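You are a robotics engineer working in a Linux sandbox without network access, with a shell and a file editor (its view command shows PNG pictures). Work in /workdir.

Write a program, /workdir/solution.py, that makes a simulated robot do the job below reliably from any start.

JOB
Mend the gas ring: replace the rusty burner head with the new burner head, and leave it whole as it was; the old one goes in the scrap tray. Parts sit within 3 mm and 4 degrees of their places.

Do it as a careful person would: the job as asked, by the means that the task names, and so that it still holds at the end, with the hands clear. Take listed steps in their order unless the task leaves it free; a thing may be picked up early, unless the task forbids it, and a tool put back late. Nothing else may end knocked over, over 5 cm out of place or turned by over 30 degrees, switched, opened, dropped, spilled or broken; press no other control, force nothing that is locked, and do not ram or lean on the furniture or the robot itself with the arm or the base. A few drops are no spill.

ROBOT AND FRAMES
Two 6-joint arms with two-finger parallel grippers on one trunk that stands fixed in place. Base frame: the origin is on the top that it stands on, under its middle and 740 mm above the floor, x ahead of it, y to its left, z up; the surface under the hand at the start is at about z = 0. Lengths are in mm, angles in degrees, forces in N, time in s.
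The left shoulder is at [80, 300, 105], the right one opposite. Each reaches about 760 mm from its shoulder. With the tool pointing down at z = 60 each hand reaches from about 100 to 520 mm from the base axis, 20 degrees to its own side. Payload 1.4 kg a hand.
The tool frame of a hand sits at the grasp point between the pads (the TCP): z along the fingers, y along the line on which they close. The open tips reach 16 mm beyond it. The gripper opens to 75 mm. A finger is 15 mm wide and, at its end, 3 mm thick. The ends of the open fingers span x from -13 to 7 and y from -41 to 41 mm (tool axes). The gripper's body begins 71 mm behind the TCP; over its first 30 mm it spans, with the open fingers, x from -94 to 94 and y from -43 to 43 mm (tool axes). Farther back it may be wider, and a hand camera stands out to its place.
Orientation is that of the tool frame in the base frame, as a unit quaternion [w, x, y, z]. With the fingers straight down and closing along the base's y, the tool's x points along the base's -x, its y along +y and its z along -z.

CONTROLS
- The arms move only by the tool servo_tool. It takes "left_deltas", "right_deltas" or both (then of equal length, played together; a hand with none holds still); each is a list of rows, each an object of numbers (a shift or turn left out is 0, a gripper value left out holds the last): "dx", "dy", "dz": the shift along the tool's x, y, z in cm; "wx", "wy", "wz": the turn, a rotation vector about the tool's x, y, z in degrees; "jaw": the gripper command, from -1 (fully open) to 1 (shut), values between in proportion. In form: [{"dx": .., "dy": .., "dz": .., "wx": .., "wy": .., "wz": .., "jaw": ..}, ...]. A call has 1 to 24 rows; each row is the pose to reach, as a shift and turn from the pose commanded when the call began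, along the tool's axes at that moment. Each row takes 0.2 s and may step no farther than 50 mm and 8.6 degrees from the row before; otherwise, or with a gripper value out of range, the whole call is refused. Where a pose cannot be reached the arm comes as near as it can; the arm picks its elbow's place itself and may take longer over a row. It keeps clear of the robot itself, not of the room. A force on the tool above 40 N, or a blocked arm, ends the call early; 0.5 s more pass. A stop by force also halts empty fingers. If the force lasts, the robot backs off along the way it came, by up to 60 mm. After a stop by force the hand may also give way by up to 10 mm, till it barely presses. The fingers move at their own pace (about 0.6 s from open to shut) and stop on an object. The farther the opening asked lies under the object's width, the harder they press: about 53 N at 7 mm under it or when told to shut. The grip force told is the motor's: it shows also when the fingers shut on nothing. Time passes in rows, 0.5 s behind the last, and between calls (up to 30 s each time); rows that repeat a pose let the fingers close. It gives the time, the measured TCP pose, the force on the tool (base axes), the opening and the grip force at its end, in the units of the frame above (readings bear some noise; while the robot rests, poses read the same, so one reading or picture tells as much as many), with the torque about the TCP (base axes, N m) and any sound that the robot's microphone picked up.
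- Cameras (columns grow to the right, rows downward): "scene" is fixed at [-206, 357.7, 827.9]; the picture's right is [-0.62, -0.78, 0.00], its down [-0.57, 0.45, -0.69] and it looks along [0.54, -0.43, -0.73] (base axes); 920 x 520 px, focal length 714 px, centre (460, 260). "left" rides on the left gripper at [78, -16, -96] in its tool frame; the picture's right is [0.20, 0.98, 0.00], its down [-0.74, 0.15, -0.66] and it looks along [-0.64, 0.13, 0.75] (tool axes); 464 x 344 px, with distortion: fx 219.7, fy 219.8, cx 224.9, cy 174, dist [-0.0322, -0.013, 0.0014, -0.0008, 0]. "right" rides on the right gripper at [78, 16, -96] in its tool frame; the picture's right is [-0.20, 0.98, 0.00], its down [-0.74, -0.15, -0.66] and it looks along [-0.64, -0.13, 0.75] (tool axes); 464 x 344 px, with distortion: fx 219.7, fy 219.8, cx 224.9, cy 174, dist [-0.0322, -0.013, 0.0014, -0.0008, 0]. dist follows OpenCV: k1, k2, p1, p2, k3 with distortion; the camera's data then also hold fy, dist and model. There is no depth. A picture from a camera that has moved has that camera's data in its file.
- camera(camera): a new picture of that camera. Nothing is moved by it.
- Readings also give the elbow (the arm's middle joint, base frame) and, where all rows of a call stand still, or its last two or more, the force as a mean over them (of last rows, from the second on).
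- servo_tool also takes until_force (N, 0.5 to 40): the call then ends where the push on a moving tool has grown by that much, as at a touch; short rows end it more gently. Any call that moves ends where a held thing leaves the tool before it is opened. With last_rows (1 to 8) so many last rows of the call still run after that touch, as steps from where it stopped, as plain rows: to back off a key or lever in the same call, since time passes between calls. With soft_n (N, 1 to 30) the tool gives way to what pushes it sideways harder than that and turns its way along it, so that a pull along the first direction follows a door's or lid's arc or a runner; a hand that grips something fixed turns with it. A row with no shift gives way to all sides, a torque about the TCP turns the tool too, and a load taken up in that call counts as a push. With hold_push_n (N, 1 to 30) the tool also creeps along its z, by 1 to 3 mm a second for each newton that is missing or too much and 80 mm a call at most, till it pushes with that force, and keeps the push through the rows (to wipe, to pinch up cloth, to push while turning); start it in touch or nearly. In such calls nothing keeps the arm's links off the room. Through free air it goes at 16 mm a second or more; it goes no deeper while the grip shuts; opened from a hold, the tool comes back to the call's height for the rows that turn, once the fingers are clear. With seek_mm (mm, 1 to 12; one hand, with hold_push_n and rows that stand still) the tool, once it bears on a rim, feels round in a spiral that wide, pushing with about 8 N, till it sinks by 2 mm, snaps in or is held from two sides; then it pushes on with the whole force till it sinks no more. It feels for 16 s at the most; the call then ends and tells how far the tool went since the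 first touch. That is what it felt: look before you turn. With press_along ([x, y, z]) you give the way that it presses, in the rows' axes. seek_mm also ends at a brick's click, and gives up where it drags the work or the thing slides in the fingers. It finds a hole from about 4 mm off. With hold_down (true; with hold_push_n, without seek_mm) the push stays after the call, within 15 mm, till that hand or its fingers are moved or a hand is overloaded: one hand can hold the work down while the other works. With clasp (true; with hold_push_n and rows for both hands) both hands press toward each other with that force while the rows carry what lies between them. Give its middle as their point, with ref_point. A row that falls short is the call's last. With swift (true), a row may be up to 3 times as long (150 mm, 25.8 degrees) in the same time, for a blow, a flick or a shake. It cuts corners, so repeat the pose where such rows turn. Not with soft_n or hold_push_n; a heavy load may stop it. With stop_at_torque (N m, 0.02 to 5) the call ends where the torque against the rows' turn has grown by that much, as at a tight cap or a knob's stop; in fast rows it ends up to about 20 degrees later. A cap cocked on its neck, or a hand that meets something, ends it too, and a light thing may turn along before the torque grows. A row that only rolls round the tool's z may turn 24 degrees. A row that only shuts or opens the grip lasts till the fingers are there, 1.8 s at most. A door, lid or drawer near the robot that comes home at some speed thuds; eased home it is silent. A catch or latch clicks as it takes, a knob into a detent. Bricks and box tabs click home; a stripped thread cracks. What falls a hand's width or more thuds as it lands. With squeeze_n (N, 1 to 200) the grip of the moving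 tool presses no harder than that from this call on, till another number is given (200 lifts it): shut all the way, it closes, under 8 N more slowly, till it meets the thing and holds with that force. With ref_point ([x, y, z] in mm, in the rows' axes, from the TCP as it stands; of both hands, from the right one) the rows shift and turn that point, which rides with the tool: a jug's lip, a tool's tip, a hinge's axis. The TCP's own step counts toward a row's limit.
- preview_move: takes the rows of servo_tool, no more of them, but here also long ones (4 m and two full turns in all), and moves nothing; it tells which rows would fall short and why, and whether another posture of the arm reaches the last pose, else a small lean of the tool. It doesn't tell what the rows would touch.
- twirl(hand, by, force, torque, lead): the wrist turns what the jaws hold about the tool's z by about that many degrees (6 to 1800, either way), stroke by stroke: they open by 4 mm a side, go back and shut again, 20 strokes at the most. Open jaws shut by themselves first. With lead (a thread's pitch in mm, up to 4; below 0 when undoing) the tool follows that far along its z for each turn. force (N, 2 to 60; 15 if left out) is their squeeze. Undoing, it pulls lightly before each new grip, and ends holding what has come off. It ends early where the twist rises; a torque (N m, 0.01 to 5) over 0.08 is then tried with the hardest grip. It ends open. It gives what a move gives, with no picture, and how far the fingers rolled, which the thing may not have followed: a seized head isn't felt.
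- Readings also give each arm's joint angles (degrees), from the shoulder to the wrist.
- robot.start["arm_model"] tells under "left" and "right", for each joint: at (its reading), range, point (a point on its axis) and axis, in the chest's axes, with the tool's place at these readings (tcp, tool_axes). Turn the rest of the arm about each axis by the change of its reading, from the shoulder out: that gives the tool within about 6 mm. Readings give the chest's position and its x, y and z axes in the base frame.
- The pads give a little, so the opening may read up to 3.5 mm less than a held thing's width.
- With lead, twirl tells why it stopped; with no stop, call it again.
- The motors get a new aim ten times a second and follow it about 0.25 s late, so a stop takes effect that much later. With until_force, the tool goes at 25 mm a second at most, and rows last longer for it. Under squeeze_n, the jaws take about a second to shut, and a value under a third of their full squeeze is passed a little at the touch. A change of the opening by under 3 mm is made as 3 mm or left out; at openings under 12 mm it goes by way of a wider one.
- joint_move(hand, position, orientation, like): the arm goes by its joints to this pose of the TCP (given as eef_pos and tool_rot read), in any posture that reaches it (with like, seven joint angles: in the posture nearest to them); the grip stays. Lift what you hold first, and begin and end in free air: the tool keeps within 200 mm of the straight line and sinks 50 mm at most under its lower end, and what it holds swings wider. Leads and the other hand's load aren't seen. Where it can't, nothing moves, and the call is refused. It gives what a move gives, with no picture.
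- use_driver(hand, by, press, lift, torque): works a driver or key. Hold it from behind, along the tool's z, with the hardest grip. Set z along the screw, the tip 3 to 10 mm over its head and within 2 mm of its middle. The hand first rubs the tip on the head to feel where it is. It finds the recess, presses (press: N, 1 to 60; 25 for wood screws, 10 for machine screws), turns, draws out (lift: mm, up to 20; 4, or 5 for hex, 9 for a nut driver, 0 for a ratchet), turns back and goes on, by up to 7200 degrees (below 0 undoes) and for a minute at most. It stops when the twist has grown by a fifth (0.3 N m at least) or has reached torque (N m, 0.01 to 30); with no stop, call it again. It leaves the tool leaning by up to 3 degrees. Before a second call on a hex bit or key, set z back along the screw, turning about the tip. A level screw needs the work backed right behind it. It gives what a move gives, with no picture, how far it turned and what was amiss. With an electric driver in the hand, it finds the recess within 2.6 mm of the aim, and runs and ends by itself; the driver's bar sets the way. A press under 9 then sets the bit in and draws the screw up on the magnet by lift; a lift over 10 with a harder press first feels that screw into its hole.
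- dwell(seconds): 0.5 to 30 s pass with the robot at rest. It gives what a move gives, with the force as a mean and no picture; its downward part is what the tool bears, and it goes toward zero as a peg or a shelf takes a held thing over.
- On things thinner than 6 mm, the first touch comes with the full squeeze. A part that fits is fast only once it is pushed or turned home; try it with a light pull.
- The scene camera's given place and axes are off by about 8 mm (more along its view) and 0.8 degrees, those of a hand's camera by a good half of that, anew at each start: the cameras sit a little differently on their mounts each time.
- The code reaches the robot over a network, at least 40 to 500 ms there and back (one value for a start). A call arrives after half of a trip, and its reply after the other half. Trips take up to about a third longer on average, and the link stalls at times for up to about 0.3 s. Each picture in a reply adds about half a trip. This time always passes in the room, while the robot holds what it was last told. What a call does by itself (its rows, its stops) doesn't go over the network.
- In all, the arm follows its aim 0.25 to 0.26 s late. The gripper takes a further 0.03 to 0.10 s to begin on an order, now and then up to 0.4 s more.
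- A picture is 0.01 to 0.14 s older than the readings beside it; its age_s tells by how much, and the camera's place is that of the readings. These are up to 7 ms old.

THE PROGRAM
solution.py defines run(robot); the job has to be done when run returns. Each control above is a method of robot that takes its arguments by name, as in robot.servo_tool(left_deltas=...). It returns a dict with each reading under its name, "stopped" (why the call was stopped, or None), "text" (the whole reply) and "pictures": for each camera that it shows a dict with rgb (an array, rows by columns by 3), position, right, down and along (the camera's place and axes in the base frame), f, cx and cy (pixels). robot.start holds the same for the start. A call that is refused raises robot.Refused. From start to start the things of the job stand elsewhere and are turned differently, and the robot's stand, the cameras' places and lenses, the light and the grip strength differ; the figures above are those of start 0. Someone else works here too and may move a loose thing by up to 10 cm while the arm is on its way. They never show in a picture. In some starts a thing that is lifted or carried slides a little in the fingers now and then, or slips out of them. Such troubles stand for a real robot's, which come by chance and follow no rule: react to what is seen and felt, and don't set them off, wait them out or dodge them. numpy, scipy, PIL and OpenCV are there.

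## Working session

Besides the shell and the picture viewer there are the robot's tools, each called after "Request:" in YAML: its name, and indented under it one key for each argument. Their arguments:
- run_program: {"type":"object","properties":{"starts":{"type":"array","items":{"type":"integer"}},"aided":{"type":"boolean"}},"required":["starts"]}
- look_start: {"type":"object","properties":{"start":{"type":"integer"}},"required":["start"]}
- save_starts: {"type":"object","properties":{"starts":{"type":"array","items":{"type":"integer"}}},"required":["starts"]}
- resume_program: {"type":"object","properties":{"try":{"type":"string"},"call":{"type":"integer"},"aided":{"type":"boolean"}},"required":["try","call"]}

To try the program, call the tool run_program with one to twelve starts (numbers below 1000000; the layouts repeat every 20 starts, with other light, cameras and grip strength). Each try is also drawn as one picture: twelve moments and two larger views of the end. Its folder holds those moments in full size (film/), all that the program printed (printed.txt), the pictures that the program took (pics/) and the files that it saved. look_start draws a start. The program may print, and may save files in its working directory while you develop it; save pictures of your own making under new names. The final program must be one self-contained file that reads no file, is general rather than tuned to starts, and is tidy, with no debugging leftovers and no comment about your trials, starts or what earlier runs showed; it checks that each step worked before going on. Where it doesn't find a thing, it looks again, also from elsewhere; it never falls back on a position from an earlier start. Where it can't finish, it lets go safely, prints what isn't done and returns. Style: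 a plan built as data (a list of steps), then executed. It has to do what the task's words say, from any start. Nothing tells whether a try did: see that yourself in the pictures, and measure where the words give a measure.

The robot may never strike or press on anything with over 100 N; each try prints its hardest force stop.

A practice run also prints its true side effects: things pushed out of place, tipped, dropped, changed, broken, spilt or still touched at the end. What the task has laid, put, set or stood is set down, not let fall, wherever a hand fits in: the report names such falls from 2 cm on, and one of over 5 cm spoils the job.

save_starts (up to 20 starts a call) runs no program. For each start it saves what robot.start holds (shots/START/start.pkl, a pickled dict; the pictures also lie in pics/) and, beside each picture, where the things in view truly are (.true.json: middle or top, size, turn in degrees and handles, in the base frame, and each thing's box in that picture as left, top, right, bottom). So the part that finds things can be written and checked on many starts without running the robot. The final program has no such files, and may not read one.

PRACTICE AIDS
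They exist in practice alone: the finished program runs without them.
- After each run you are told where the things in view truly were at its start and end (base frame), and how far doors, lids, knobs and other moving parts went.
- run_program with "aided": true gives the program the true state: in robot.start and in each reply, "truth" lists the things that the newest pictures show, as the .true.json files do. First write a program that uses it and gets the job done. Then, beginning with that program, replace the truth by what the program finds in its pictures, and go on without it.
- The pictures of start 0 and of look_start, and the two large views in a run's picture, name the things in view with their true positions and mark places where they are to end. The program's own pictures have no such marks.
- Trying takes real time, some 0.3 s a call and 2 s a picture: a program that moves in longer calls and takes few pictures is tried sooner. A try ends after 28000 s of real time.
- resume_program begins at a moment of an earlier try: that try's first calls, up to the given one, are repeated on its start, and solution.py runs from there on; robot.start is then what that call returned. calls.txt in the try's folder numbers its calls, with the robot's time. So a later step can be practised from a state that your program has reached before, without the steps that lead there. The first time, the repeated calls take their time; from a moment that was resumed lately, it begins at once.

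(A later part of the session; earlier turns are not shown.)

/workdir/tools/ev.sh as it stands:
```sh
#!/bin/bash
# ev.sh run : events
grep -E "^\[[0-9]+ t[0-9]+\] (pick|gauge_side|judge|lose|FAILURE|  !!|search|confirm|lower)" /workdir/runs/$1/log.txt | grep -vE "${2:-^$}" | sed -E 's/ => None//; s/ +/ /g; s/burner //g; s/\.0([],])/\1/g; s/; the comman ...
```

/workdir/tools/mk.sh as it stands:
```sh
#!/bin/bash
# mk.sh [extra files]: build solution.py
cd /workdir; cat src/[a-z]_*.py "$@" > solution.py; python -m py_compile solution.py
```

Request:
run_program:
  starts: [104,105,106,107,108,109,110,111,112,113,114,115]

```text
start 104: the program ran to its end; ended at 383 s after 258 calls; force stops 0; side effects: none; picture: runs/029_start104/film.png
truly, at the start (base frame, mm): gas ring middle [324.0, 206.0, 39.0], turned -79.0 degrees; new burner head middle [137.0, -149.0, 17.0], turned -128.0 degrees; flame ring middle [313.0, 204.0, 94.0], turned -79.0 degrees; burner cap middle [313.0, 204.0, 99.0], turned -79.0 degrees; pan support middle [313.0, 204.0, 93.0], turned -79.0 degrees; rusty burner head middle [313.0, 204.0, 79.0], turned -79.0 degrees; scrap tray top [412.0, -192.0, 4.0], turned -84.0 degrees; scrap tray middle [412.0, -192.0, 16.0], turned -84.0 degrees; leaflet middle [591.0, 139.0, 133.0], turned -87.0 degrees; gas ring knob middle [208.0, 122.0, 34.0], turned to 0.0 degrees (shut 0.0, open 90.0)
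truly, at the end (base frame, mm): gas ring middle [324.0, 206.0, 39.0], turned -79.0 degrees; new burner head middle [312.0, 203.0, 79.0], turned -26.0 degrees; flame ring middle [313.0, 204.0, 94.0], turned -86.0 degrees; burner cap middle [313.0, 203.0, 99.0], turned -78.0 degrees; pan support middle [313.0, 203.0, 93.0], turned -79.0 degrees; rusty burner head middle [410.0, -194.0, 21.0], turned 179.0 degrees; scrap tray top [412.0, -192.0, 4.0], turned -84.0 degrees; scrap tray middle [412.0, -192.0, 16.0], turned -84.0 degrees; gas ring knob middle [208.0, 122.0, 34.0], turned to 0.0 degrees (shut 0.0, open 90.0); leaflet middle [591.0, 139.0, 133.0], turned -87.0 degrees; tube lid middle [292.0, -800.0, 15.0], turned 90.0 degrees
truly, parts that move: gas ring knob turns from 0 (shut) to 90 (open) degrees: 0 at the start, 0 to 0 on the way, 0 at the end

start 105: the program ran to its end; ended at 338 s after 244 calls; force stops 0; side effects: none; picture: runs/029_start105/film.png
truly, at the start (base frame, mm): gas ring middle [286.0, 94.0, 39.0], turned -116.0 degrees; new burner head middle [381.0, -155.0, 17.0], turned 86.0 degrees; flame ring middle [275.0, 100.0, 94.0], turned -116.0 degrees; burner cap middle [275.0, 100.0, 99.0], turned -116.0 degrees; pan support middle [275.0, 100.0, 93.0], turned -116.0 degrees; rusty burner head middle [275.0, 100.0, 79.0], turned -116.0 degrees; scrap tray top [421.0, -341.0, 4.0], turned -89.0 degrees; scrap tray middle [421.0, -341.0, 16.0], turned -89.0 degrees; gas ring knob middle [143.0, 97.0, 34.0], turned to 0.0 degrees (shut 0.0, open 90.0); leaflet middle [582.0, 11.0, 133.0], turned -95.0 degrees
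truly, at the end (base frame, mm): gas ring middle [286.0, 94.0, 39.0], turned -116.0 degrees; new burner head middle [275.0, 100.0, 79.0], turned 148.0 degrees; flame ring middle [275.0, 100.0, 94.0], turned -122.0 degrees; burner cap middle [274.0, 99.0, 99.0], turned -117.0 degrees; pan support middle [275.0, 99.0, 93.0], turned -116.0 degrees; rusty burner head middle [423.0, -342.0, 21.0], turned 172.0 degrees; scrap tray top [421.0, -341.0, 4.0], turned -89.0 degrees; scrap tray middle [421.0, -341.0, 16.0], turned -89.0 degrees; gas ring knob middle [143.0, 97.0, 34.0], turned to 0.0 degrees (shut 0.0, open 90.0)
truly, parts that move: gas ring knob turns from 0 (shut) to 90 (open) degrees: 0 at the start, 0 to 0 on the way, 0 at the end

start 106: the program ran to its end; ended at 447 s after 297 calls; force stops 0; side effects: none; picture: runs/029_start106/film.png
truly, at the start (base frame, mm): gas ring middle [323.0, 127.0, 39.0], turned -93.0 degrees; new burner head middle [242.0, -69.0, 17.0], turned 32.0 degrees; flame ring middle [311.0, 128.0, 94.0], turned -93.0 degrees; burner cap middle [311.0, 128.0, 99.0], turned -93.0 degrees; pan support middle [311.0, 128.0, 93.0], turned -93.0 degrees; rusty burner head middle [311.0, 128.0, 79.0], turned -93.0 degrees; scrap tray top [435.0, -235.0, 4.0], turned -108.0 degrees; scrap tray middle [435.0, -235.0, 16.0], turned -108.0 degrees; leaflet middle [628.0, 90.0, 133.0], turned -90.0 degrees; gas ring knob middle [190.0, 74.0, 34.0], turned to 0.0 degrees (shut 0.0, open 90.0)
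truly, at the end (base frame, mm): gas ring middle [323.0, 127.0, 39.0], turned -93.0 degrees; new burner head middle [311.0, 127.0, 79.0], turned 125.0 degrees; flame ring middle [313.0, 127.0, 94.0], turned -86.0 degrees; burner cap middle [312.0, 127.0, 99.0], turned 160.0 degrees; pan support middle [313.0, 127.0, 93.0], turned -93.0 degrees; rusty burner head middle [440.0, -238.0, 21.0], turned -145.0 degrees; scrap tray top [435.0, -235.0, 4.0], turned -108.0 degrees; scrap tray middle [435.0, -235.0, 16.0], turned -108.0 degrees; gas ring knob middle [190.0, 74.0, 34.0], turned to 0.0 degrees (shut 0.0, open 90.0); tube lid middle [292.0, -750.0, 15.0], turned 90.0 degrees; bamboo tube middle [382.0, -760.0, 35.0], turned -120.0 degrees; leaflet middle [628.0, 90.0, 133.0], turned -90.0 degrees; bamboo tube middle [472.0, -760.0, 35.0], turned -170.0 degrees
truly, parts that move: gas ring knob turns from 0 (shut) to 90 (open) degrees: 0 at the start, 0 to 0 on the way, 0 at the end
Trouble: the left arm was stopped: stopped in row 6 (left hand): the held thing left the tool; the commanded pose is now the measured one.

start 107: the program ran to its end; ended at 325 s after 236 calls; force stops 0; side effects: none; picture: runs/029_start107/film.png
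truly, at the start (base frame, mm): gas ring middle [306.0, 121.0, 39.0], turned -123.0 degrees; new burner head middle [244.0, -164.0, 17.0], turned 121.0 degrees; flame ring middle [296.0, 128.0, 94.0], turned -123.0 degrees; burner cap middle [296.0, 128.0, 99.0], turned -123.0 degrees; pan support middle [296.0, 128.0, 93.0], turned -123.0 degrees; rusty burner head middle [296.0, 128.0, 79.0], turned -123.0 degrees; scrap tray top [423.0, -245.0, 4.0], turned -113.0 degrees; scrap tray middle [423.0, -245.0, 16.0], turned -113.0 degrees; gas ring knob middle [165.0, 142.0, 34.0], turned to 0.0 degrees (shut 0.0, open 90.0); leaflet middle [632.0, 70.0, 133.0], turned -89.0 degrees
truly, at the end (base frame, mm): gas ring middle [306.0, 121.0, 39.0], turned -123.0 degrees; new burner head middle [297.0, 127.0, 79.0], turned -180.0 degrees; flame ring middle [298.0, 127.0, 94.0], turned -115.0 degrees; burner cap middle [297.0, 127.0, 99.0], turned -123.0 degrees; pan support middle [297.0, 126.0, 93.0], turned -124.0 degrees; rusty burner head middle [420.0, -246.0, 21.0], turned -176.0 degrees; scrap tray top [423.0, -245.0, 4.0], turned -113.0 degrees; scrap tray middle [423.0, -245.0, 16.0], turned -113.0 degrees; gas ring knob middle [165.0, 141.0, 34.0], turned to 0.0 degrees (shut 0.0, open 90.0)
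truly, parts that move: gas ring knob turns from 0 (shut) to 90 (open) degrees: 0 at the start, 0 to 0 on the way, 0 at the end

start 108: the program ran to its end; ended at 334 s after 240 calls; force stops 0; side effects: none; picture: runs/029_start108/film.png
truly, at the start (base frame, mm): gas ring middle [264.0, 9.0, 39.0], turned -47.0 degrees; new burner head middle [470.0, -277.0, 17.0], turned -75.0 degrees; flame ring middle [255.0, 1.0, 94.0], turned -47.0 degrees; burner cap middle [255.0, 1.0, 99.0], turned -47.0 degrees; pan support middle [255.0, 1.0, 93.0], turned -47.0 degrees; rusty burner head middle [255.0, 1.0, 79.0], turned -47.0 degrees; scrap tray top [520.0, -412.0, 4.0], turned -88.0 degrees; scrap tray middle [520.0, -412.0, 16.0], turned -88.0 degrees; gas ring knob middle [209.0, -123.0, 34.0], turned to 0.0 degrees (shut 0.0, open 90.0); leaflet middle [589.0, 74.0, 133.0], turned -84.0 degrees
truly, at the end (base frame, mm): gas ring middle [264.0, 9.0, 39.0], turned -47.0 degrees; new burner head middle [255.0, 1.0, 79.0], turned 56.0 degrees; flame ring middle [256.0, 1.0, 94.0], turned -43.0 degrees; burner cap middle [255.0, 1.0, 99.0], turned -45.0 degrees; pan support middle [256.0, 0.0, 93.0], turned -47.0 degrees; rusty burner head middle [520.0, -416.0, 21.0], turned -118.0 degrees; scrap tray top [520.0, -412.0, 4.0], turned -88.0 degrees; scrap tray middle [520.0, -412.0, 16.0], turned -88.0 degrees; leaflet middle [589.0, 74.0, 133.0], turned -84.0 degrees
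truly, parts that move: gas ring knob turns from 0 (shut) to 90 (open) degrees: 0 at the start, 0 to 0 on the way, 0 at the end

start 109: the program ran to its end; ended at 344 s after 232 calls; force stops 0; side effects: none; picture: runs/029_start109/film.png
truly, at the start (base frame, mm): gas ring middle [264.0, 97.0, 39.0], turned -107.0 degrees; new burner head middle [343.0, -162.0, 17.0], turned 147.0 degrees; flame ring middle [252.0, 100.0, 94.0], turned -107.0 degrees; burner cap middle [252.0, 100.0, 99.0], turned -107.0 degrees; pan support middle [252.0, 100.0, 93.0], turned -107.0 degrees; rusty burner head middle [252.0, 100.0, 79.0], turned -107.0 degrees; scrap tray top [373.0, -311.0, 4.0], turned -92.0 degrees; scrap tray middle [373.0, -311.0, 16.0], turned -92.0 degrees; gas ring knob middle [122.0, 76.0, 34.0], turned to 0.0 degrees (shut 0.0, open 90.0); leaflet middle [608.0, 0.0, 133.0], turned -85.0 degrees
truly, at the end (base frame, mm): gas ring middle [264.0, 97.0, 39.0], turned -107.0 degrees; new burner head middle [253.0, 100.0, 79.0], turned -175.0 degrees; flame ring middle [254.0, 100.0, 94.0], turned -111.0 degrees; burner cap middle [253.0, 100.0, 99.0], turned -107.0 degrees; pan support middle [254.0, 99.0, 93.0], turned -107.0 degrees; rusty burner head middle [374.0, -313.0, 21.0], turned -177.0 degrees; scrap tray top [373.0, -311.0, 4.0], turned -92.0 degrees; scrap tray middle [373.0, -311.0, 16.0], turned -92.0 degrees; gas ring knob middle [122.0, 76.0, 34.0], turned to 0.0 degrees (shut 0.0, open 90.0)
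truly, parts that move: gas ring knob turns from 0 (shut) to 90 (open) degrees: 0 at the start, 0 to 0 on the way, 0 at the end

start 110: the program ran to its end; ended at 344 s after 248 calls; force stops 0; side effects: none; picture: runs/029_start110/film.png
truly, at the start (base frame, mm): gas ring middle [381.0, 97.0, 39.0], turned -88.0 degrees; new burner head middle [136.0, 3.0, 17.0], turned 54.0 degrees; flame ring middle [369.0, 97.0, 94.0], turned -88.0 degrees; burner cap middle [369.0, 97.0, 99.0], turned -88.0 degrees; pan support middle [369.0, 97.0, 93.0], turned -88.0 degrees; rusty burner head middle [369.0, 97.0, 79.0], turned -88.0 degrees; scrap tray top [416.0, -308.0, 4.0], turned 82.0 degrees; scrap tray middle [416.0, -308.0, 16.0], turned 82.0 degrees; gas ring knob middle [253.0, 32.0, 34.0], turned to 0.0 degrees (shut 0.0, open 90.0); leaflet middle [630.0, 34.0, 133.0], turned -88.0 degrees
truly, at the end (base frame, mm): gas ring middle [381.0, 97.0, 39.0], turned -88.0 degrees; new burner head middle [369.0, 96.0, 79.0], turned 147.0 degrees; flame ring middle [369.0, 95.0, 94.0], turned -81.0 degrees; burner cap middle [370.0, 97.0, 99.0], turned -88.0 degrees; pan support middle [368.0, 95.0, 93.0], turned -88.0 degrees; rusty burner head middle [416.0, -310.0, 21.0], turned 152.0 degrees; scrap tray top [416.0, -308.0, 4.0], turned 82.0 degrees; scrap tray middle [416.0, -308.0, 16.0], turned 82.0 degrees; gas ring knob middle [253.0, 32.0, 34.0], turned to 0.0 degrees (shut 0.0, open 90.0)
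truly, parts that move: gas ring knob turns from 0 (shut) to 90 (open) degrees: 0 at the start, 0 to 0 on the way, 0 at the end

start 111: the program ran to its end; ended at 394 s after 251 calls; force stops 0; side effects: none; picture: runs/029_start111/film.png
truly, at the start (base frame, mm): gas ring middle [297.0, 107.0, 39.0], turned -31.0 degrees; new burner head middle [161.0, -125.0, 17.0], turned -87.0 degrees; flame ring middle [291.0, 97.0, 94.0], turned -31.0 degrees; burner cap middle [291.0, 97.0, 99.0], turned -31.0 degrees; pan support middle [291.0, 97.0, 93.0], turned -31.0 degrees; rusty burner head middle [291.0, 97.0, 79.0], turned -31.0 degrees; scrap tray top [434.0, -329.0, 4.0], turned -104.0 degrees; scrap tray middle [434.0, -329.0, 16.0], turned -104.0 degrees; gas ring knob middle [282.0, -35.0, 34.0], turned to 0.0 degrees (shut 0.0, open 90.0); leaflet middle [608.0, -2.0, 133.0], turned -81.0 degrees
truly, at the end (base frame, mm): gas ring middle [297.0, 107.0, 39.0], turned -31.0 degrees; new burner head middle [291.0, 97.0, 79.0], turned -48.0 degrees; flame ring middle [290.0, 97.0, 94.0], turned -40.0 degrees; burner cap middle [291.0, 97.0, 99.0], turned -30.0 degrees; pan support middle [292.0, 97.0, 93.0], turned -30.0 degrees; rusty burner head middle [434.0, -331.0, 21.0], turned -108.0 degrees; scrap tray top [434.0, -329.0, 4.0], turned -104.0 degrees; scrap tray middle [434.0, -329.0, 16.0], turned -104.0 degrees; gas ring knob middle [282.0, -35.0, 34.0], turned to 0.0 degrees (shut 0.0, open 90.0)
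truly, parts that move: gas ring knob turns from 0 (shut) to 90 (open) degrees: 0 at the start, 0 to 0 on the way, 0 at the end

start 112: the program ran to its end; ended at 388 s after 253 calls; force stops 0; side effects: none; picture: runs/029_start112/film.png
truly, at the start (base frame, mm): gas ring middle [314.0, 215.0, 39.0], turned -113.0 degrees; new burner head middle [379.0, -14.0, 17.0], turned -79.0 degrees; flame ring middle [303.0, 219.0, 94.0], turned -113.0 degrees; burner cap middle [303.0, 219.0, 99.0], turned -113.0 degrees; pan support middle [303.0, 219.0, 93.0], turned -113.0 degrees; rusty burner head middle [303.0, 219.0, 79.0], turned -113.0 degrees; scrap tray middle [247.0, -238.0, 16.0], turned -58.0 degrees; gas ring knob middle [171.0, 210.0, 34.0], turned to 0.0 degrees (shut 0.0, open 90.0); leaflet middle [586.0, 100.0, 133.0], turned -90.0 degrees
truly, at the end (base frame, mm): gas ring middle [314.0, 215.0, 39.0], turned -113.0 degrees; new burner head middle [304.0, 220.0, 79.0], turned -11.0 degrees; flame ring middle [304.0, 219.0, 94.0], turned -121.0 degrees; burner cap middle [303.0, 220.0, 99.0], turned -113.0 degrees; pan support middle [304.0, 220.0, 93.0], turned -113.0 degrees; rusty burner head middle [248.0, -238.0, 21.0], turned -166.0 degrees; scrap tray top [247.0, -238.0, 4.0], turned -58.0 degrees; scrap tray middle [247.0, -238.0, 16.0], turned -58.0 degrees; gas ring knob middle [171.0, 210.0, 34.0], turned to 0.0 degrees (shut 0.0, open 90.0); leaflet middle [586.0, 100.0, 133.0], turned -90.0 degrees
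truly, parts that move: gas ring knob turns from 0 (shut) to 90 (open) degrees: 0 at the start, 0 to 0 on the way, 0 at the end

start 113: the program ran to its end; ended at 311 s after 243 calls; force stops 0; side effects: none; picture: runs/029_start113/film.png
truly, at the start (base frame, mm): gas ring middle [321.0, 112.0, 39.0], turned -76.0 degrees; new burner head middle [290.0, -115.0, 17.0], turned -176.0 degrees; flame ring middle [309.0, 109.0, 94.0], turned -76.0 degrees; burner cap middle [309.0, 109.0, 99.0], turned -76.0 degrees; pan support middle [309.0, 109.0, 93.0], turned -76.0 degrees; rusty burner head middle [309.0, 109.0, 79.0], turned -76.0 degrees; scrap tray middle [488.0, -207.0, 16.0], turned -95.0 degrees; leaflet middle [637.0, 97.0, 133.0], turned -91.0 degrees; gas ring knob middle [209.0, 21.0, 34.0], turned to 0.0 degrees (shut 0.0, open 90.0)
truly, at the end (base frame, mm): gas ring middle [321.0, 112.0, 39.0], turned -76.0 degrees; new burner head middle [309.0, 108.0, 79.0], turned -69.0 degrees; flame ring middle [310.0, 108.0, 94.0], turned -81.0 degrees; burner cap middle [309.0, 109.0, 99.0], turned -75.0 degrees; pan support middle [310.0, 107.0, 93.0], turned -76.0 degrees; rusty burner head middle [490.0, -209.0, 21.0], turned -124.0 degrees; scrap tray top [488.0, -207.0, 4.0], turned -95.0 degrees; scrap tray middle [488.0, -207.0, 16.0], turned -95.0 degrees; gas ring knob middle [210.0, 21.0, 34.0], turned to 0.0 degrees (shut 0.0, open 90.0)
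truly, parts that move: gas ring knob turns from 0 (shut) to 90 (open) degrees: 0 at the start, 0 to 0 on the way, 0 at the end

start 114: the program ran to its end; ended at 370 s after 259 calls; force stops 0; side effects: none; picture: runs/029_start114/film.png
truly, at the start (base frame, mm): gas ring middle [314.0, 94.0, 39.0], turned -68.0 degrees; new burner head middle [446.0, -156.0, 17.0], turned -106.0 degrees; flame ring middle [303.0, 89.0, 94.0], turned -68.0 degrees; burner cap middle [303.0, 89.0, 99.0], turned -68.0 degrees; pan support middle [303.0, 89.0, 93.0], turned -68.0 degrees; rusty burner head middle [303.0, 89.0, 79.0], turned -68.0 degrees; scrap tray top [439.0, -290.0, 4.0], turned -82.0 degrees; scrap tray middle [439.0, -290.0, 16.0], turned -82.0 degrees; leaflet middle [589.0, 129.0, 133.0], turned -89.0 degrees; gas ring knob middle [215.0, -10.0, 34.0], turned to 0.0 degrees (shut 0.0, open 90.0)
truly, at the end (base frame, mm): gas ring middle [314.0, 94.0, 39.0], turned -68.0 degrees; new burner head middle [303.0, 90.0, 79.0], turned -69.0 degrees; flame ring middle [304.0, 90.0, 94.0], turned -62.0 degrees; burner cap middle [304.0, 89.0, 99.0], turned -69.0 degrees; pan support middle [305.0, 90.0, 93.0], turned -68.0 degrees; rusty burner head middle [439.0, -291.0, 21.0], turned -123.0 degrees; scrap tray top [439.0, -290.0, 4.0], turned -82.0 degrees; scrap tray middle [439.0, -290.0, 16.0], turned -82.0 degrees; leaflet middle [589.0, 129.0, 133.0], turned -89.0 degrees; gas ring knob middle [215.0, -10.0, 34.0], turned to 0.0 degrees (shut 0.0, open 90.0)
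truly, parts that move: gas ring knob turns from 0 (shut) to 90 (open) degrees: 0 at the start, 0 to 0 on the way, 0 at the end

start 115: the program ran to its end; ended at 432 s after 269 calls; force stops 0; side effects: none; picture: runs/029_start115/film.png
truly, at the start (base frame, mm): gas ring middle [280.0, 262.0, 39.0], turned -73.0 degrees; new burner head middle [110.0, -14.0, 17.0], turned -32.0 degrees; flame ring middle [268.0, 258.0, 94.0], turned -73.0 degrees; burner cap middle [268.0, 258.0, 99.0], turned -73.0 degrees; pan support middle [269.0, 257.0, 93.0], turned -70.0 degrees; rusty burner head middle [268.0, 258.0, 79.0], turned -73.0 degrees; scrap tray top [467.0, -214.0, 4.0], turned -59.0 degrees; scrap tray middle [467.0, -214.0, 16.0], turned -59.0 degrees; leaflet middle [567.0, 113.0, 133.0], turned -94.0 degrees; gas ring knob middle [173.0, 166.0, 34.0], turned to 0.0 degrees (shut 0.0, open 90.0)
truly, at the end (base frame, mm): gas ring middle [280.0, 262.0, 39.0], turned -73.0 degrees; new burner head middle [269.0, 258.0, 79.0], turned 80.0 degrees; flame ring middle [269.0, 257.0, 94.0], turned -77.0 degrees; burner cap middle [268.0, 258.0, 99.0], turned -74.0 degrees; pan support middle [270.0, 259.0, 93.0], turned -73.0 degrees; rusty burner head middle [469.0, -217.0, 21.0], turned 101.0 degrees; scrap tray top [467.0, -214.0, 4.0], turned -59.0 degrees; gas ring knob middle [173.0, 166.0, 34.0], turned to 0.0 degrees (shut 0.0, open 90.0); scrap tray middle [467.0, -214.0, 16.0], turned -59.0 degrees; leaflet middle [567.0, 113.0, 133.0], turned -94.0 degrees; bamboo tube middle [332.0, -760.0, 35.0], turned -120.0 degrees; tube lid middle [242.0, -750.0, 15.0], turned 90.0 degrees; bamboo tube middle [422.0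, -760.0, 35.0], turned -170.0 degrees
truly, parts that move: gas ring knob turns from 0 (shut) to 90 (open) degrees: 0 at the start, 0 to 0 on the way, 0 at the end
```

```bash
cd /workdir; ls runs | tail -14 | tr '\n' ' '; diff -r src old/v9 && echo same; tools/ev.sh 029_start106 'lower|pick' | head -20; tools/mk.sh exp/dbg.py exp/inj.py; tail -2 solution.py
```

```text
028_start92 028_start96 029_start104 029_start105 029_start106 029_start107 029_start108 029_start109 029_start110 029_start111 029_start112 029_start113 029_start114 029_start115 same
[32 t67] judge pan support standing [363.8 394.7 31. ] tilt 0 
[55 t96] judge cap standing [220.1 456.6 11. ] tilt 1 
[83 t131] judge flame ring standing [521. 396.2 7.5] tilt 0 
[117 t176] judge rusty head FALLEN [ 448.4 -240.4 21. ] tilt 1 
[146 t216] judge new head seated [-1.2 -0. 1.3 -0.1 0.1 -0. ] tilt 0 
[176 t252] judge flame ring seated [ 0.5 -0. 1.1 -0.1 0.2 0. ] tilt 0 
[190 t270] !! servo_tool stopped in row 6 (left hand): the held thing left the tool {}
[190 t270] FAILURE in go the left arm was stopped: stopped in row 6 (left hand): the held thing left the tool
[190 t270] lose cap [276.8 374.3 78.7] yaw113.0 tilt1.2 
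[197 t285] judge cap FALLEN [231.2 425.8 19.1] tilt 89 
[197 t285] confirm cap => True 
[197 t285] search cap 
[197 t285] gauge_side cap extent [-565. 565.]
[228 t332] lose cap [ 241.4 -122.1 4.1] yaw-85.8 tilt15.0 
[234 t358] judge cap standing [ 251.1 -120.4 11. ] tilt 1 
[234 t358] confirm cap => True 
[234 t358] search cap 
[271 t413] judge cap seated [-0.3 0.1 1. -1.4 0.4 -0. ] tilt 1 
[296 t443] judge pan support seated [-0. -1. 0.2 -0.2 0.2 0.4] tilt 0 
    finally: pickle.dump(LOG,open('log.pkl','wb')); pickle.dump(FITS,open('fits.pkl','wb'))
INJECT[:]=[0.02,3,()]
```

Request:
run_program:
  starts: [200,201,202,203,204,205,206,207,209,210]
  aided: true

```text
start 200: the program ran to its end; ended at 494 s after 352 calls; force stops 0; side effects: none; picture: runs/030_start200/film.png
truly, at the start (base frame, mm): gas ring middle [327.0, 173.0, 39.0], turned -85.0 degrees; new burner head middle [158.0, -84.0, 17.0], turned -86.0 degrees; flame ring middle [315.0, 172.0, 94.0], turned -85.0 degrees; burner cap middle [315.0, 172.0, 99.0], turned -85.0 degrees; pan support middle [315.0, 172.0, 93.0], turned -85.0 degrees; rusty burner head middle [315.0, 172.0, 79.0], turned -85.0 degrees; scrap tray top [378.0, -206.0, 4.0], turned 93.0 degrees; scrap tray middle [378.0, -206.0, 16.0], turned 93.0 degrees; gas ring knob middle [203.0, 103.0, 34.0], turned to 0.0 degrees (shut 0.0, open 90.0); leaflet middle [615.0, 8.0, 133.0], turned -85.0 degrees
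truly, at the end (base frame, mm): gas ring middle [327.0, 173.0, 39.0], turned -85.0 degrees; new burner head middle [315.0, 173.0, 79.0], turned 9.0 degrees; flame ring middle [314.0, 173.0, 94.0], turned -95.0 degrees; burner cap middle [314.0, 172.0, 99.0], turned -85.0 degrees; pan support middle [315.0, 172.0, 93.0], turned -86.0 degrees; rusty burner head middle [377.0, -204.0, 21.0], turned -131.0 degrees; scrap tray top [378.0, -206.0, 4.0], turned 93.0 degrees; scrap tray middle [378.0, -206.0, 16.0], turned 93.0 degrees; gas ring knob middle [203.0, 103.0, 34.0], turned to 0.0 degrees (shut 0.0, open 90.0)
truly, parts that move: gas ring knob turns from 0 (shut) to 90 (open) degrees: 0 at the start, 0 to 0 on the way, 0 at the end
injected pan support [323. 174. 117.]
Trouble: the left arm was stopped: INJECTED drop.
injected rusty burner head [328. 171.  92.]
Trouble: the left arm was stopped: INJECTED drop.
injected rusty burner head [ 257. -431.   -0.]
Trouble: the right arm was stopped: INJECTED drop.

start 201: the program ran to its end; ended at 520 s after 361 calls; force stops 0; side effects: none; picture: runs/030_start201/film.png
truly, at the start (base frame, mm): gas ring middle [336.0, 72.0, 39.0], turned -60.0 degrees; new burner head middle [267.0, -199.0, 17.0], turned 33.0 degrees; flame ring middle [326.0, 66.0, 94.0], turned -60.0 degrees; burner cap middle [326.0, 66.0, 99.0], turned -60.0 degrees; pan support middle [326.0, 66.0, 93.0], turned -60.0 degrees; rusty burner head middle [326.0, 66.0, 79.0], turned -60.0 degrees; scrap tray top [450.0, -299.0, 4.0], turned -117.0 degrees; scrap tray middle [450.0, -299.0, 16.0], turned -117.0 degrees; leaflet middle [632.0, 132.0, 133.0], turned -88.0 degrees; gas ring knob middle [254.0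, -45.0, 34.0], turned to 0.0 degrees (shut 0.0, open 90.0)
truly, at the end (base frame, mm): gas ring middle [336.0, 72.0, 39.0], turned -60.0 degrees; new burner head middle [326.0, 67.0, 79.0], turned 100.0 degrees; flame ring middle [325.0, 68.0, 94.0], turned 17.0 degrees; burner cap middle [326.0, 66.0, 99.0], turned -59.0 degrees; pan support middle [326.0, 67.0, 93.0], turned -60.0 degrees; rusty burner head middle [452.0, -297.0, 21.0], turned -46.0 degrees; scrap tray top [450.0, -299.0, 4.0], turned -117.0 degrees; scrap tray middle [450.0, -299.0, 16.0], turned -117.0 degrees; gas ring knob middle [254.0, -45.0, 34.0], turned to 0.0 degrees (shut 0.0, open 90.0); leaflet middle [632.0, 132.0, 133.0], turned -88.0 degrees
truly, parts that move: gas ring knob turns from 0 (shut) to 90 (open) degrees: 0 at the start, 0 to 0 on the way, 0 at the end
injected flame ring [325.  60. 112.]
Trouble: the left arm was stopped: INJECTED drop.
injected rusty burner head [314.  64.  92.]
Trouble: the right arm was stopped: INJECTED drop.
Trouble: the rusty burner head did not go down to its place.
injected rusty burner head [ 380. -470.   15.]
Trouble: the right arm was stopped: INJECTED drop.

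start 202: the program ran to its end; ended at 697 s after 420 calls; force stops 0; side effects: none; picture: runs/030_start202/film.png
truly, at the start (base frame, mm): gas ring middle [356.0, 109.0, 39.0], turned -102.0 degrees; new burner head middle [392.0, -127.0, 17.0], turned -145.0 degrees; flame ring middle [344.0, 112.0, 94.0], turned -102.0 degrees; burner cap middle [344.0, 112.0, 99.0], turned -102.0 degrees; pan support middle [344.0, 112.0, 93.0], turned -102.0 degrees; rusty burner head middle [344.0, 112.0, 79.0], turned -102.0 degrees; scrap tray top [332.0, -348.0, 4.0], turned -57.0 degrees; scrap tray middle [332.0, -348.0, 16.0], turned -57.0 degrees; gas ring knob middle [217.0, 76.0, 34.0], turned to 0.0 degrees (shut 0.0, open 90.0); leaflet middle [637.0, 88.0, 133.0], turned -89.0 degrees
truly, at the end (base frame, mm): gas ring middle [356.0, 109.0, 39.0], turned -102.0 degrees; new burner head middle [345.0, 112.0, 79.0], turned -60.0 degrees; flame ring middle [345.0, 112.0, 94.0], turned -90.0 degrees; burner cap middle [345.0, 112.0, 99.0], turned -103.0 degrees; pan support middle [344.0, 110.0, 93.0], turned -102.0 degrees; rusty burner head middle [335.0, -346.0, 21.0], turned 137.0 degrees; scrap tray top [332.0, -348.0, 4.0], turned -57.0 degrees; scrap tray middle [332.0, -348.0, 16.0], turned -57.0 degrees; gas ring knob middle [217.0, 76.0, 34.0], turned to 0.0 degrees (shut 0.0, open 90.0)
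truly, parts that move: gas ring knob turns from 0 (shut) to 90 (open) degrees: 0 at the start, 0 to 0 on the way, 0 at the end
injected pan support [354. 119. 117.]
Trouble: the left arm was stopped: INJECTED drop.
injected new burner head [157. -56.   1.]
Trouble: the left arm was stopped: INJECTED drop.
injected flame ring [113.  84.  37.]
Trouble: the left arm was stopped: INJECTED drop.
Trouble: the left arm was stopped: stopped in row 4 (left hand): the held thing left the tool; the commanded pose is now the measured one.
Trouble: the burner cap did not go down to its place.

start 203: the program ran to its end; ended at 434 s after 268 calls; force stops 0; side effects: none; picture: runs/030_start203/film.png
truly, at the start (base frame, mm): gas ring middle [254.0, 80.0, 39.0], turned -123.0 degrees; new burner head middle [320.0, -236.0, 17.0], turned 112.0 degrees; flame ring middle [244.0, 87.0, 94.0], turned -123.0 degrees; burner cap middle [244.0, 87.0, 99.0], turned -123.0 degrees; pan support middle [244.0, 87.0, 93.0], turned -123.0 degrees; rusty burner head middle [244.0, 87.0, 79.0], turned -123.0 degrees; scrap tray top [239.0, -415.0, 4.0], turned -91.0 degrees; scrap tray middle [239.0, -415.0, 16.0], turned -91.0 degrees; leaflet middle [537.0, -48.0, 133.0], turned -91.0 degrees; gas ring knob middle [112.0, 100.0, 34.0], turned to 0.0 degrees (shut 0.0, open 90.0)
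truly, at the end (base frame, mm): gas ring middle [254.0, 80.0, 39.0], turned -123.0 degrees; new burner head middle [244.0, 88.0, 79.0], turned 166.0 degrees; flame ring middle [243.0, 88.0, 94.0], turned -100.0 degrees; burner cap middle [243.0, 87.0, 99.0], turned -127.0 degrees; pan support middle [244.0, 87.0, 93.0], turned -123.0 degrees; rusty burner head middle [237.0, -415.0, 21.0], turned 176.0 degrees; scrap tray top [239.0, -415.0, 4.0], turned -91.0 degrees; scrap tray middle [239.0, -415.0, 16.0], turned -91.0 degrees; gas ring knob middle [112.0, 100.0, 34.0], turned to 0.0 degrees (shut 0.0, open 90.0); leaflet middle [537.0, -48.0, 133.0], turned -91.0 degrees
truly, parts that move: gas ring knob turns from 0 (shut) to 90 (open) degrees: 0 at the start, 0 to 0 on the way, 0 at the end
injected pan support [246.  90. 117.]
Trouble: the left arm was stopped: INJECTED drop.
injected flame ring [248.  88. 112.]
Trouble: the left arm was stopped: INJECTED drop.
injected rusty burner head [244.  85.  62.]
Trouble: the right arm was stopped: INJECTED drop.
Trouble: the left arm was stopped: stopped in row 4 (left hand): the held thing left the tool; the commanded pose is now the measured one.

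start 204: the program ran to its end; ended at 438 s after 297 calls; force stops 0; side effects: none; picture: runs/030_start204/film.png
truly, at the start (base frame, mm): gas ring middle [324.0, 206.0, 39.0], turned -79.0 degrees; new burner head middle [137.0, -149.0, 17.0], turned -128.0 degrees; flame ring middle [313.0, 204.0, 94.0], turned -79.0 degrees; burner cap middle [313.0, 204.0, 99.0], turned -79.0 degrees; pan support middle [313.0, 204.0, 93.0], turned -79.0 degrees; rusty burner head middle [313.0, 204.0, 79.0], turned -79.0 degrees; scrap tray top [412.0, -192.0, 4.0], turned -84.0 degrees; scrap tray middle [412.0, -192.0, 16.0], turned -84.0 degrees; leaflet middle [591.0, 139.0, 133.0], turned -87.0 degrees; gas ring knob middle [208.0, 122.0, 34.0], turned to 0.0 degrees (shut 0.0, open 90.0)
truly, at the end (base frame, mm): gas ring middle [324.0, 206.0, 39.0], turned -79.0 degrees; new burner head middle [312.0, 203.0, 79.0], turned -25.0 degrees; flame ring middle [313.0, 203.0, 94.0], turned -87.0 degrees; burner cap middle [313.0, 203.0, 99.0], turned -78.0 degrees; pan support middle [312.0, 202.0, 93.0], turned -79.0 degrees; rusty burner head middle [413.0, -193.0, 21.0], turned 177.0 degrees; scrap tray top [412.0, -192.0, 4.0], turned -84.0 degrees; scrap tray middle [412.0, -192.0, 16.0], turned -84.0 degrees; gas ring knob middle [208.0, 122.0, 34.0], turned to 0.0 degrees (shut 0.0, open 90.0); leaflet middle [591.0, 139.0, 133.0], turned -87.0 degrees; tube lid middle [292.0, -800.0, 15.0], turned 90.0 degrees
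truly, parts that move: gas ring knob turns from 0 (shut) to 90 (open) degrees: 0 at the start, 0 to 0 on the way, 0 at the end
injected pan support [279. 439.  70.]
Trouble: the left arm was stopped: INJECTED drop.
injected flame ring [321. 202. 102.]
Trouble: the left arm was stopped: INJECTED drop.
injected flame ring [320. 202. 106.]
Trouble: the left arm was stopped: INJECTED drop.

start 205: the program ran to its end; ended at 718 s after 398 calls; force stops 0; side effects: none; picture: runs/030_start205/film.png
truly, at the start (base frame, mm): gas ring middle [286.0, 94.0, 39.0], turned -116.0 degrees; new burner head middle [381.0, -155.0, 17.0], turned 86.0 degrees; flame ring middle [275.0, 100.0, 94.0], turned -116.0 degrees; burner cap middle [275.0, 100.0, 99.0], turned -116.0 degrees; pan support middle [275.0, 100.0, 93.0], turned -116.0 degrees; rusty burner head middle [275.0, 100.0, 79.0], turned -116.0 degrees; scrap tray top [421.0, -341.0, 4.0], turned -89.0 degrees; scrap tray middle [421.0, -341.0, 16.0], turned -89.0 degrees; gas ring knob middle [143.0, 97.0, 34.0], turned to 0.0 degrees (shut 0.0, open 90.0); leaflet middle [582.0, 11.0, 133.0], turned -95.0 degrees
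truly, at the end (base frame, mm): gas ring middle [286.0, 94.0, 39.0], turned -116.0 degrees; new burner head middle [275.0, 100.0, 79.0], turned 150.0 degrees; flame ring middle [274.0, 100.0, 94.0], turned -104.0 degrees; burner cap middle [275.0, 99.0, 99.0], turned -117.0 degrees; pan support middle [276.0, 98.0, 93.0], turned -115.0 degrees; rusty burner head middle [421.0, -341.0, 21.0], turned 177.0 degrees; scrap tray top [421.0, -341.0, 4.0], turned -89.0 degrees; scrap tray middle [421.0, -341.0, 16.0], turned -89.0 degrees; gas ring knob middle [143.0, 97.0, 34.0], turned to 0.0 degrees (shut 0.0, open 90.0)
truly, parts that move: gas ring knob turns from 0 (shut) to 90 (open) degrees: 0 at the start, 0 to 0 on the way, 0 at the end
injected flame ring [294. 102. 107.]
Trouble: the left arm was stopped: INJECTED drop.
Trouble: the fingers did not shut on the flame ring.
Trouble: the flame ring did not go down to its place.
injected flame ring [512. 453.  68.]
Trouble: the left arm was stopped: INJECTED drop.
injected burner cap [250. 450.  12.]
Trouble: the left arm was stopped: INJECTED drop.

start 206: the program ran to its end; ended at 625 s after 378 calls; force stops 0; side effects: none; picture: runs/030_start206/film.png
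truly, at the start (base frame, mm): gas ring middle [323.0, 127.0, 39.0], turned -93.0 degrees; new burner head middle [242.0, -69.0, 17.0], turned 32.0 degrees; flame ring middle [311.0, 128.0, 94.0], turned -93.0 degrees; burner cap middle [311.0, 128.0, 99.0], turned -93.0 degrees; pan support middle [311.0, 128.0, 93.0], turned -93.0 degrees; rusty burner head middle [311.0, 128.0, 79.0], turned -93.0 degrees; scrap tray top [435.0, -235.0, 4.0], turned -108.0 degrees; scrap tray middle [435.0, -235.0, 16.0], turned -108.0 degrees; leaflet middle [628.0, 90.0, 133.0], turned -90.0 degrees; gas ring knob middle [190.0, 74.0, 34.0], turned to 0.0 degrees (shut 0.0, open 90.0)
truly, at the end (base frame, mm): gas ring middle [323.0, 127.0, 39.0], turned -93.0 degrees; new burner head middle [312.0, 128.0, 79.0], turned 120.0 degrees; flame ring middle [311.0, 128.0, 94.0], turned -1.0 degrees; burner cap middle [312.0, 128.0, 99.0], turned -92.0 degrees; pan support middle [312.0, 126.0, 93.0], turned -93.0 degrees; rusty burner head middle [430.0, -236.0, 21.0], turned -174.0 degrees; scrap tray top [435.0, -235.0, 4.0], turned -108.0 degrees; scrap tray middle [435.0, -235.0, 16.0], turned -108.0 degrees; gas ring knob middle [190.0, 74.0, 34.0], turned to 0.0 degrees (shut 0.0, open 90.0); tube lid middle [292.0, -750.0, 15.0], turned 90.0 degrees; bamboo tube middle [382.0, -760.0, 35.0], turned -120.0 degrees; leaflet middle [628.0, 90.0, 133.0], turned -90.0 degrees; bamboo tube middle [472.0, -760.0, 35.0], turned -170.0 degrees
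truly, parts that move: gas ring knob turns from 0 (shut) to 90 (open) degrees: 0 at the start, 0 to 0 on the way, 0 at the end
injected flame ring [304. 129. 111.]
Trouble: the left arm was stopped: INJECTED drop.
injected rusty burner head [313. 120.  93.]
Trouble: the right arm was stopped: INJECTED drop.
injected new burner head [236. -65.  58.]
Trouble: the left arm was stopped: INJECTED drop.

start 207: the program ran to its end; ended at 483 s after 313 calls; force stops 0; side effects: none; picture: runs/030_start207/film.png
truly, at the start (base frame, mm): gas ring middle [306.0, 121.0, 39.0], turned -123.0 degrees; new burner head middle [244.0, -164.0, 17.0], turned 121.0 degrees; flame ring middle [296.0, 128.0, 94.0], turned -123.0 degrees; burner cap middle [296.0, 128.0, 99.0], turned -123.0 degrees; pan support middle [296.0, 128.0, 93.0], turned -123.0 degrees; rusty burner head middle [296.0, 128.0, 79.0], turned -123.0 degrees; scrap tray top [423.0, -245.0, 4.0], turned -113.0 degrees; scrap tray middle [423.0, -245.0, 16.0], turned -113.0 degrees; gas ring knob middle [165.0, 142.0, 34.0], turned to 0.0 degrees (shut 0.0, open 90.0); leaflet middle [632.0, 70.0, 133.0], turned -89.0 degrees
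truly, at the end (base frame, mm): gas ring middle [306.0, 121.0, 39.0], turned -123.0 degrees; new burner head middle [296.0, 127.0, 79.0], turned -171.0 degrees; flame ring middle [297.0, 126.0, 94.0], turned -115.0 degrees; burner cap middle [297.0, 127.0, 99.0], turned -125.0 degrees; pan support middle [297.0, 125.0, 93.0], turned -123.0 degrees; rusty burner head middle [425.0, -245.0, 21.0], turned -172.0 degrees; scrap tray top [423.0, -245.0, 4.0], turned -113.0 degrees; scrap tray middle [423.0, -245.0, 16.0], turned -113.0 degrees; gas ring knob middle [165.0, 141.0, 34.0], turned to 0.0 degrees (shut 0.0, open 90.0)
truly, parts that move: gas ring knob turns from 0 (shut) to 90 (open) degrees: 0 at the start, 0 to 0 on the way, 0 at the end
injected new burner head [ 238. -160.   12.]
Trouble: the left arm was stopped: INJECTED drop.
injected new burner head [ 229. -156.   16.]
Trouble: the left arm was stopped: INJECTED drop.

start 209: the program ran to its end; ended at 612 s after 345 calls; force stops 0; side effects: none; picture: runs/030_start209/film.png
truly, at the start (base frame, mm): gas ring middle [264.0, 97.0, 39.0], turned -107.0 degrees; new burner head middle [343.0, -162.0, 17.0], turned 147.0 degrees; flame ring middle [252.0, 100.0, 94.0], turned -107.0 degrees; burner cap middle [252.0, 100.0, 99.0], turned -107.0 degrees; pan support middle [252.0, 100.0, 93.0], turned -107.0 degrees; rusty burner head middle [252.0, 100.0, 79.0], turned -107.0 degrees; scrap tray top [373.0, -311.0, 4.0], turned -92.0 degrees; scrap tray middle [373.0, -311.0, 16.0], turned -92.0 degrees; gas ring knob middle [122.0, 76.0, 34.0], turned to 0.0 degrees (shut 0.0, open 90.0); leaflet middle [608.0, 0.0, 133.0], turned -85.0 degrees
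truly, at the end (base frame, mm): gas ring middle [264.0, 97.0, 39.0], turned -107.0 degrees; new burner head middle [253.0, 100.0, 79.0], turned -26.0 degrees; flame ring middle [252.0, 99.0, 94.0], turned -114.0 degrees; burner cap middle [252.0, 100.0, 99.0], turned -104.0 degrees; pan support middle [252.0, 99.0, 93.0], turned -107.0 degrees; rusty burner head middle [374.0, -311.0, 21.0], turned -170.0 degrees; scrap tray top [373.0, -311.0, 4.0], turned -92.0 degrees; scrap tray middle [373.0, -311.0, 16.0], turned -92.0 degrees; gas ring knob middle [122.0, 76.0, 34.0], turned to 0.0 degrees (shut 0.0, open 90.0)
truly, parts that move: gas ring knob turns from 0 (shut) to 90 (open) degrees: 0 at the start, 0 to 0 on the way, 0 at the end
injected new burner head [237. 106.  84.]
Trouble: the right arm was stopped: INJECTED drop.
injected new burner head [239. 109.  92.]
Trouble: the right arm was stopped: INJECTED drop.
injected new burner head [ 339. -100.   58.]
Trouble: the right arm was stopped: INJECTED drop.

start 210: the program ran to its end; ended at 605 s after 313 calls; force stops 0; side effects: none; picture: runs/030_start210/film.png
truly, at the start (base frame, mm): gas ring middle [381.0, 97.0, 39.0], turned -88.0 degrees; new burner head middle [136.0, 3.0, 17.0], turned 54.0 degrees; flame ring middle [369.0, 97.0, 94.0], turned -88.0 degrees; burner cap middle [369.0, 97.0, 99.0], turned -88.0 degrees; pan support middle [369.0, 97.0, 93.0], turned -88.0 degrees; rusty burner head middle [369.0, 97.0, 79.0], turned -88.0 degrees; scrap tray top [416.0, -308.0, 4.0], turned 82.0 degrees; scrap tray middle [416.0, -308.0, 16.0], turned 82.0 degrees; gas ring knob middle [253.0, 32.0, 34.0], turned to 0.0 degrees (shut 0.0, open 90.0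); leaflet middle [630.0, 34.0, 133.0], turned -88.0 degrees
truly, at the end (base frame, mm): gas ring middle [381.0, 97.0, 39.0], turned -88.0 degrees; new burner head middle [369.0, 97.0, 79.0], turned 143.0 degrees; flame ring middle [368.0, 98.0, 94.0], turned -93.0 degrees; burner cap middle [368.0, 97.0, 99.0], turned 70.0 degrees; pan support middle [367.0, 98.0, 93.0], turned -88.0 degrees; rusty burner head middle [418.0, -310.0, 21.0], turned -157.0 degrees; scrap tray top [416.0, -308.0, 4.0], turned 82.0 degrees; scrap tray middle [416.0, -308.0, 16.0], turned 82.0 degrees; gas ring knob middle [253.0, 32.0, 34.0], turned to 0.0 degrees (shut 0.0, open 90.0)
truly, parts that move: gas ring knob turns from 0 (shut) to 90 (open) degrees: 0 at the start, 0 to 0 on the way, 0 at the end
injected burner cap [370.  99. 117.]
Trouble: the left arm was stopped: INJECTED drop.
injected rusty burner head [ 240. -166.   18.]
Trouble: the right arm was stopped: INJECTED drop.
Trouble: the left arm was stopped: stopped in row 4 (left hand): the held thing left the tool; the commanded pose is now the measured one.
injected flame ring [217. 465.  37.]
Trouble: the left arm was stopped: INJECTED drop.
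```

```bash
cd /workdir; for s in 201 202 205; do echo == $s; grep -B12 -A6 "did not go down" runs/030_start$s/log.txt | grep -E "onward|next_leg|measure_load|lower|FAILURE|judge|recognise|is_bare" | sed -E 's/ => None//; s/ +/ /g; s/burner //g' | cut -c1-220; done; grep -h "F\[" runs/030_*/log.txt | sed -E 's/.*F\[([^]]*)\].*/\1/' | tr -d ',' | awk '{f=sqrt($1*$1+$2*$2+$3*$3); if(f>m)m=f} END{print "max force reading",m}'
```

```text
== 201
[151 t252] recognise right rusty head => True Fit(0.80 n195 w23) [336.7 -60. 31.5] yaw42.6 tilt79.6 resid [-0. -0. -0. -0. 0. 0.] truth [362.0, -75.0, 34.0] yaw -86.0 tilt 79 z [-7.0, 76.0]
[157 t259] measure_load right Fit(0.78 n156 w19) [334.1 -62.7 45.3] yaw42.7 tilt79.1 held [25.6 0.1 31. ] gap 46.3 truth [360.0, -78.0, 47.0] yaw -92.0 tilt 78 z [5.0, 90.0]
[157 t259] onward right None => Leg(6.3 right lean 50 -> [ 436. -109.] tilt 0) 
[160 t266] measure_load right Fit(0.81 n156 w22) [ 424.7 -111.7 49.2] yaw136.8 tilt2.8 held [25.6 0.1 31. ] gap 46.3 truth [437.0, -110.0, 65.0] yaw -6.0 tilt 3 z [46.0, 83.0]
[160 t266] is_bare right [ 436. -109. 16.5] 46.00 => True 
[170 t278] lower right [ 436. -109. 0.] yaw136.9 tilt0.0 => 13.25 at [ 432.4 -105.1 58.5] F[-2.8, -5.3, 20.3] gap 46.3
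[171 t279] FAILURE in put the rusty head did not go down to its place
[171 t279] onward right None => Leg(8.1 right lean 50 -> [ 376. -469.] tilt 0) 
[174 t284] measure_load right Fit(0.46 n156 w16) [ 372.7 -456.4 26.3] yaw71.6 tilt3.1 held [25.6 0.1 31. ] gap 46.3 truth [387.0, -456.0, 43.0] yaw -72.0 tilt 5 z [23.0, 64.0]
[174 t284] is_bare right [ 376. -469. 16.5] 46.00 => True 
[179 t290] lower right [ 376. -469. 0.] yaw71.9 tilt0.0 => 0.70 at [ 376. -465.3 40.3] F[-0.3, 0.2, -0.4] gap 46.1
== 202
[330 t566] onward left gas ring => Leg(0.0 left lean 15 -> gas ring tilt 0) 
[333 t573] measure_load left Fit(0.56 n49 w9) [353.7 119.3 122. ] yaw-101.1 tilt0.4 held [ 5.2 0.2 31. ] gap 36.5 truth [342.0, 116.0, 133.0] yaw -102.0 tilt 2 z [121.0, 145.0]
[333 t573] recognise left gas ring => True Fit(0.73 n469 w67) [356.6 114.6 -0. ] yaw-101.3 tilt0.0 resid [ 0. 0.1 -0.1 0. -0. 0. ] truth [356.0, 109.0, 39.0] yaw -102.0 tilt 0 z [0.0, 78.0]
[338 t579] measure_load left Fit(0.48 n50 w12) [351.3 116.9 105.4] yaw-101.3 tilt1.7 held [ 9.4 -0.4 26.3] gap 36.5 truth [344.0, 112.0, 112.0] yaw -103.0 tilt 1 z [100.0, 123.0]
[338 t579] recognise left gas ring => True Fit(0.73 n430 w84) [356.8 114.8 -0. ] yaw-101.0 tilt0.0 resid [-0. -0. 0.2 0. 0. -0. ] truth [356.0, 109.0, 39.0] yaw -102.0 tilt 0 z [0.0, 78.0]
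[341 t582] measure_load left Fit(0.43 n54 w5) [356.9 115. 103. ] yaw-100.9 tilt0.3 held [ 9.4 -0.4 26.3] gap 36.5 truth [350.0, 110.0, 110.0] yaw -102.0 tilt 3 z [97.0, 122.0]
[341 t582] recognise left gas ring => True Fit(0.74 n449 w86) [356.4 114.3 -0. ] yaw-101.2 tilt0.0 resid [ 0. -0. 0. -0. -0. 0.] truth [356.0, 109.0, 39.0] yaw -102.0 tilt 0 z [0.0, 78.0]
[344 t587] lower left [356.4 114.3 88. ] yaw-101.2 tilt0.0 => 10.73 at [359.3 114.1 128. ] F[-1.2, -0.2, -0.8] gap 36.5
[345 t588] FAILURE in put the cap did not go down to its place
[345 t588] onward left None => Leg(1.1 left lean 13 -> [232. 455.] tilt 0) 
[348 t595] measure_load left Fit(0.73 n76 w46) [239.5 455.2 30.9] yaw-67.4 tilt0.8 held [ 4.8 0.3 31.1] gap 36.5 truth [228.0, 453.0, 43.0] yaw -69.0 tilt 1 z [31.0, 54.0]
[348 t595] is_bare left [232. 455. 11.] 29.00 => True 
[352 t600] lower left [232. 455. 0.] yaw-66.8 tilt0.0 => -0.86 at [229.4 455. 30.5] F[-0.3, -0.3, 1.6] gap 36.5
== 205
[116 t243] recognise left flame ring => True Fit(0.66 n173 w31) [308. 116.1 90.7] yaw90.0 tilt33.8 resid [-0.1 -1.4 -1.2 -0.6 0.2 -0.6] truth [297.0, 125.0, 90.0] yaw -83.0 tilt 33 z [53.0, 127.0]
[121 t250] measure_load left Fit(0.69 n146 w31) [307. 117.2 103. ] yaw90.0 tilt32.5 held [ 5.4 32.8 27.8] gap 14.0 truth [296.0, 127.0, 103.0] yaw -82.0 tilt 32 z [67.0, 140.0]
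[121 t250] onward left None => Leg(5.1 left lean 19 -> [ 196. -133.] tilt 0) 
[124 t256] measure_load left Fit(0.84 n147 w82) [ 196.3 -130.2 37.8] yaw37.8 tilt0.4 held [ 5.4 32.8 27.8] gap 14.0 truth [185.0, -128.0, 35.0] yaw -135.0 tilt 2 z [25.0, 45.0]
[124 t256] is_bare left [ 196. -133. 7.5] 50.00 => True 
[131 t266] lower left [ 196. -133. 0.] yaw37.4 tilt0.0 => 10.20 at [ 163.9 -133.2 39.4] F[-0.4, 1.1, 0.8] gap 14.0
[132 t268] FAILURE in put the flame ring did not go down to its place
[132 t268] onward left None => Leg(9.3 left lean 19 -> [508. 455.] tilt 0) 
[136 t278] measure_load left Fit(0.74 n147 w75) [505.1 447.6 58.9] yaw88.9 tilt1.0 held [ 5.8 32.5 27.3] gap 14.0 truth [490.0, 454.0, 63.0] yaw -84.0 tilt 2 z [53.0, 72.0]
[136 t278] is_bare left [508. 455. 7.5] 50.00 => True 
[143 t288] lower left [508. 455. 0.] yaw89.1 tilt0.0 => 3.51 at [490.3 430.7 32.3] F[-0.2, -0.7, -0.1] gap 14.0
max force reading 21.1665
```

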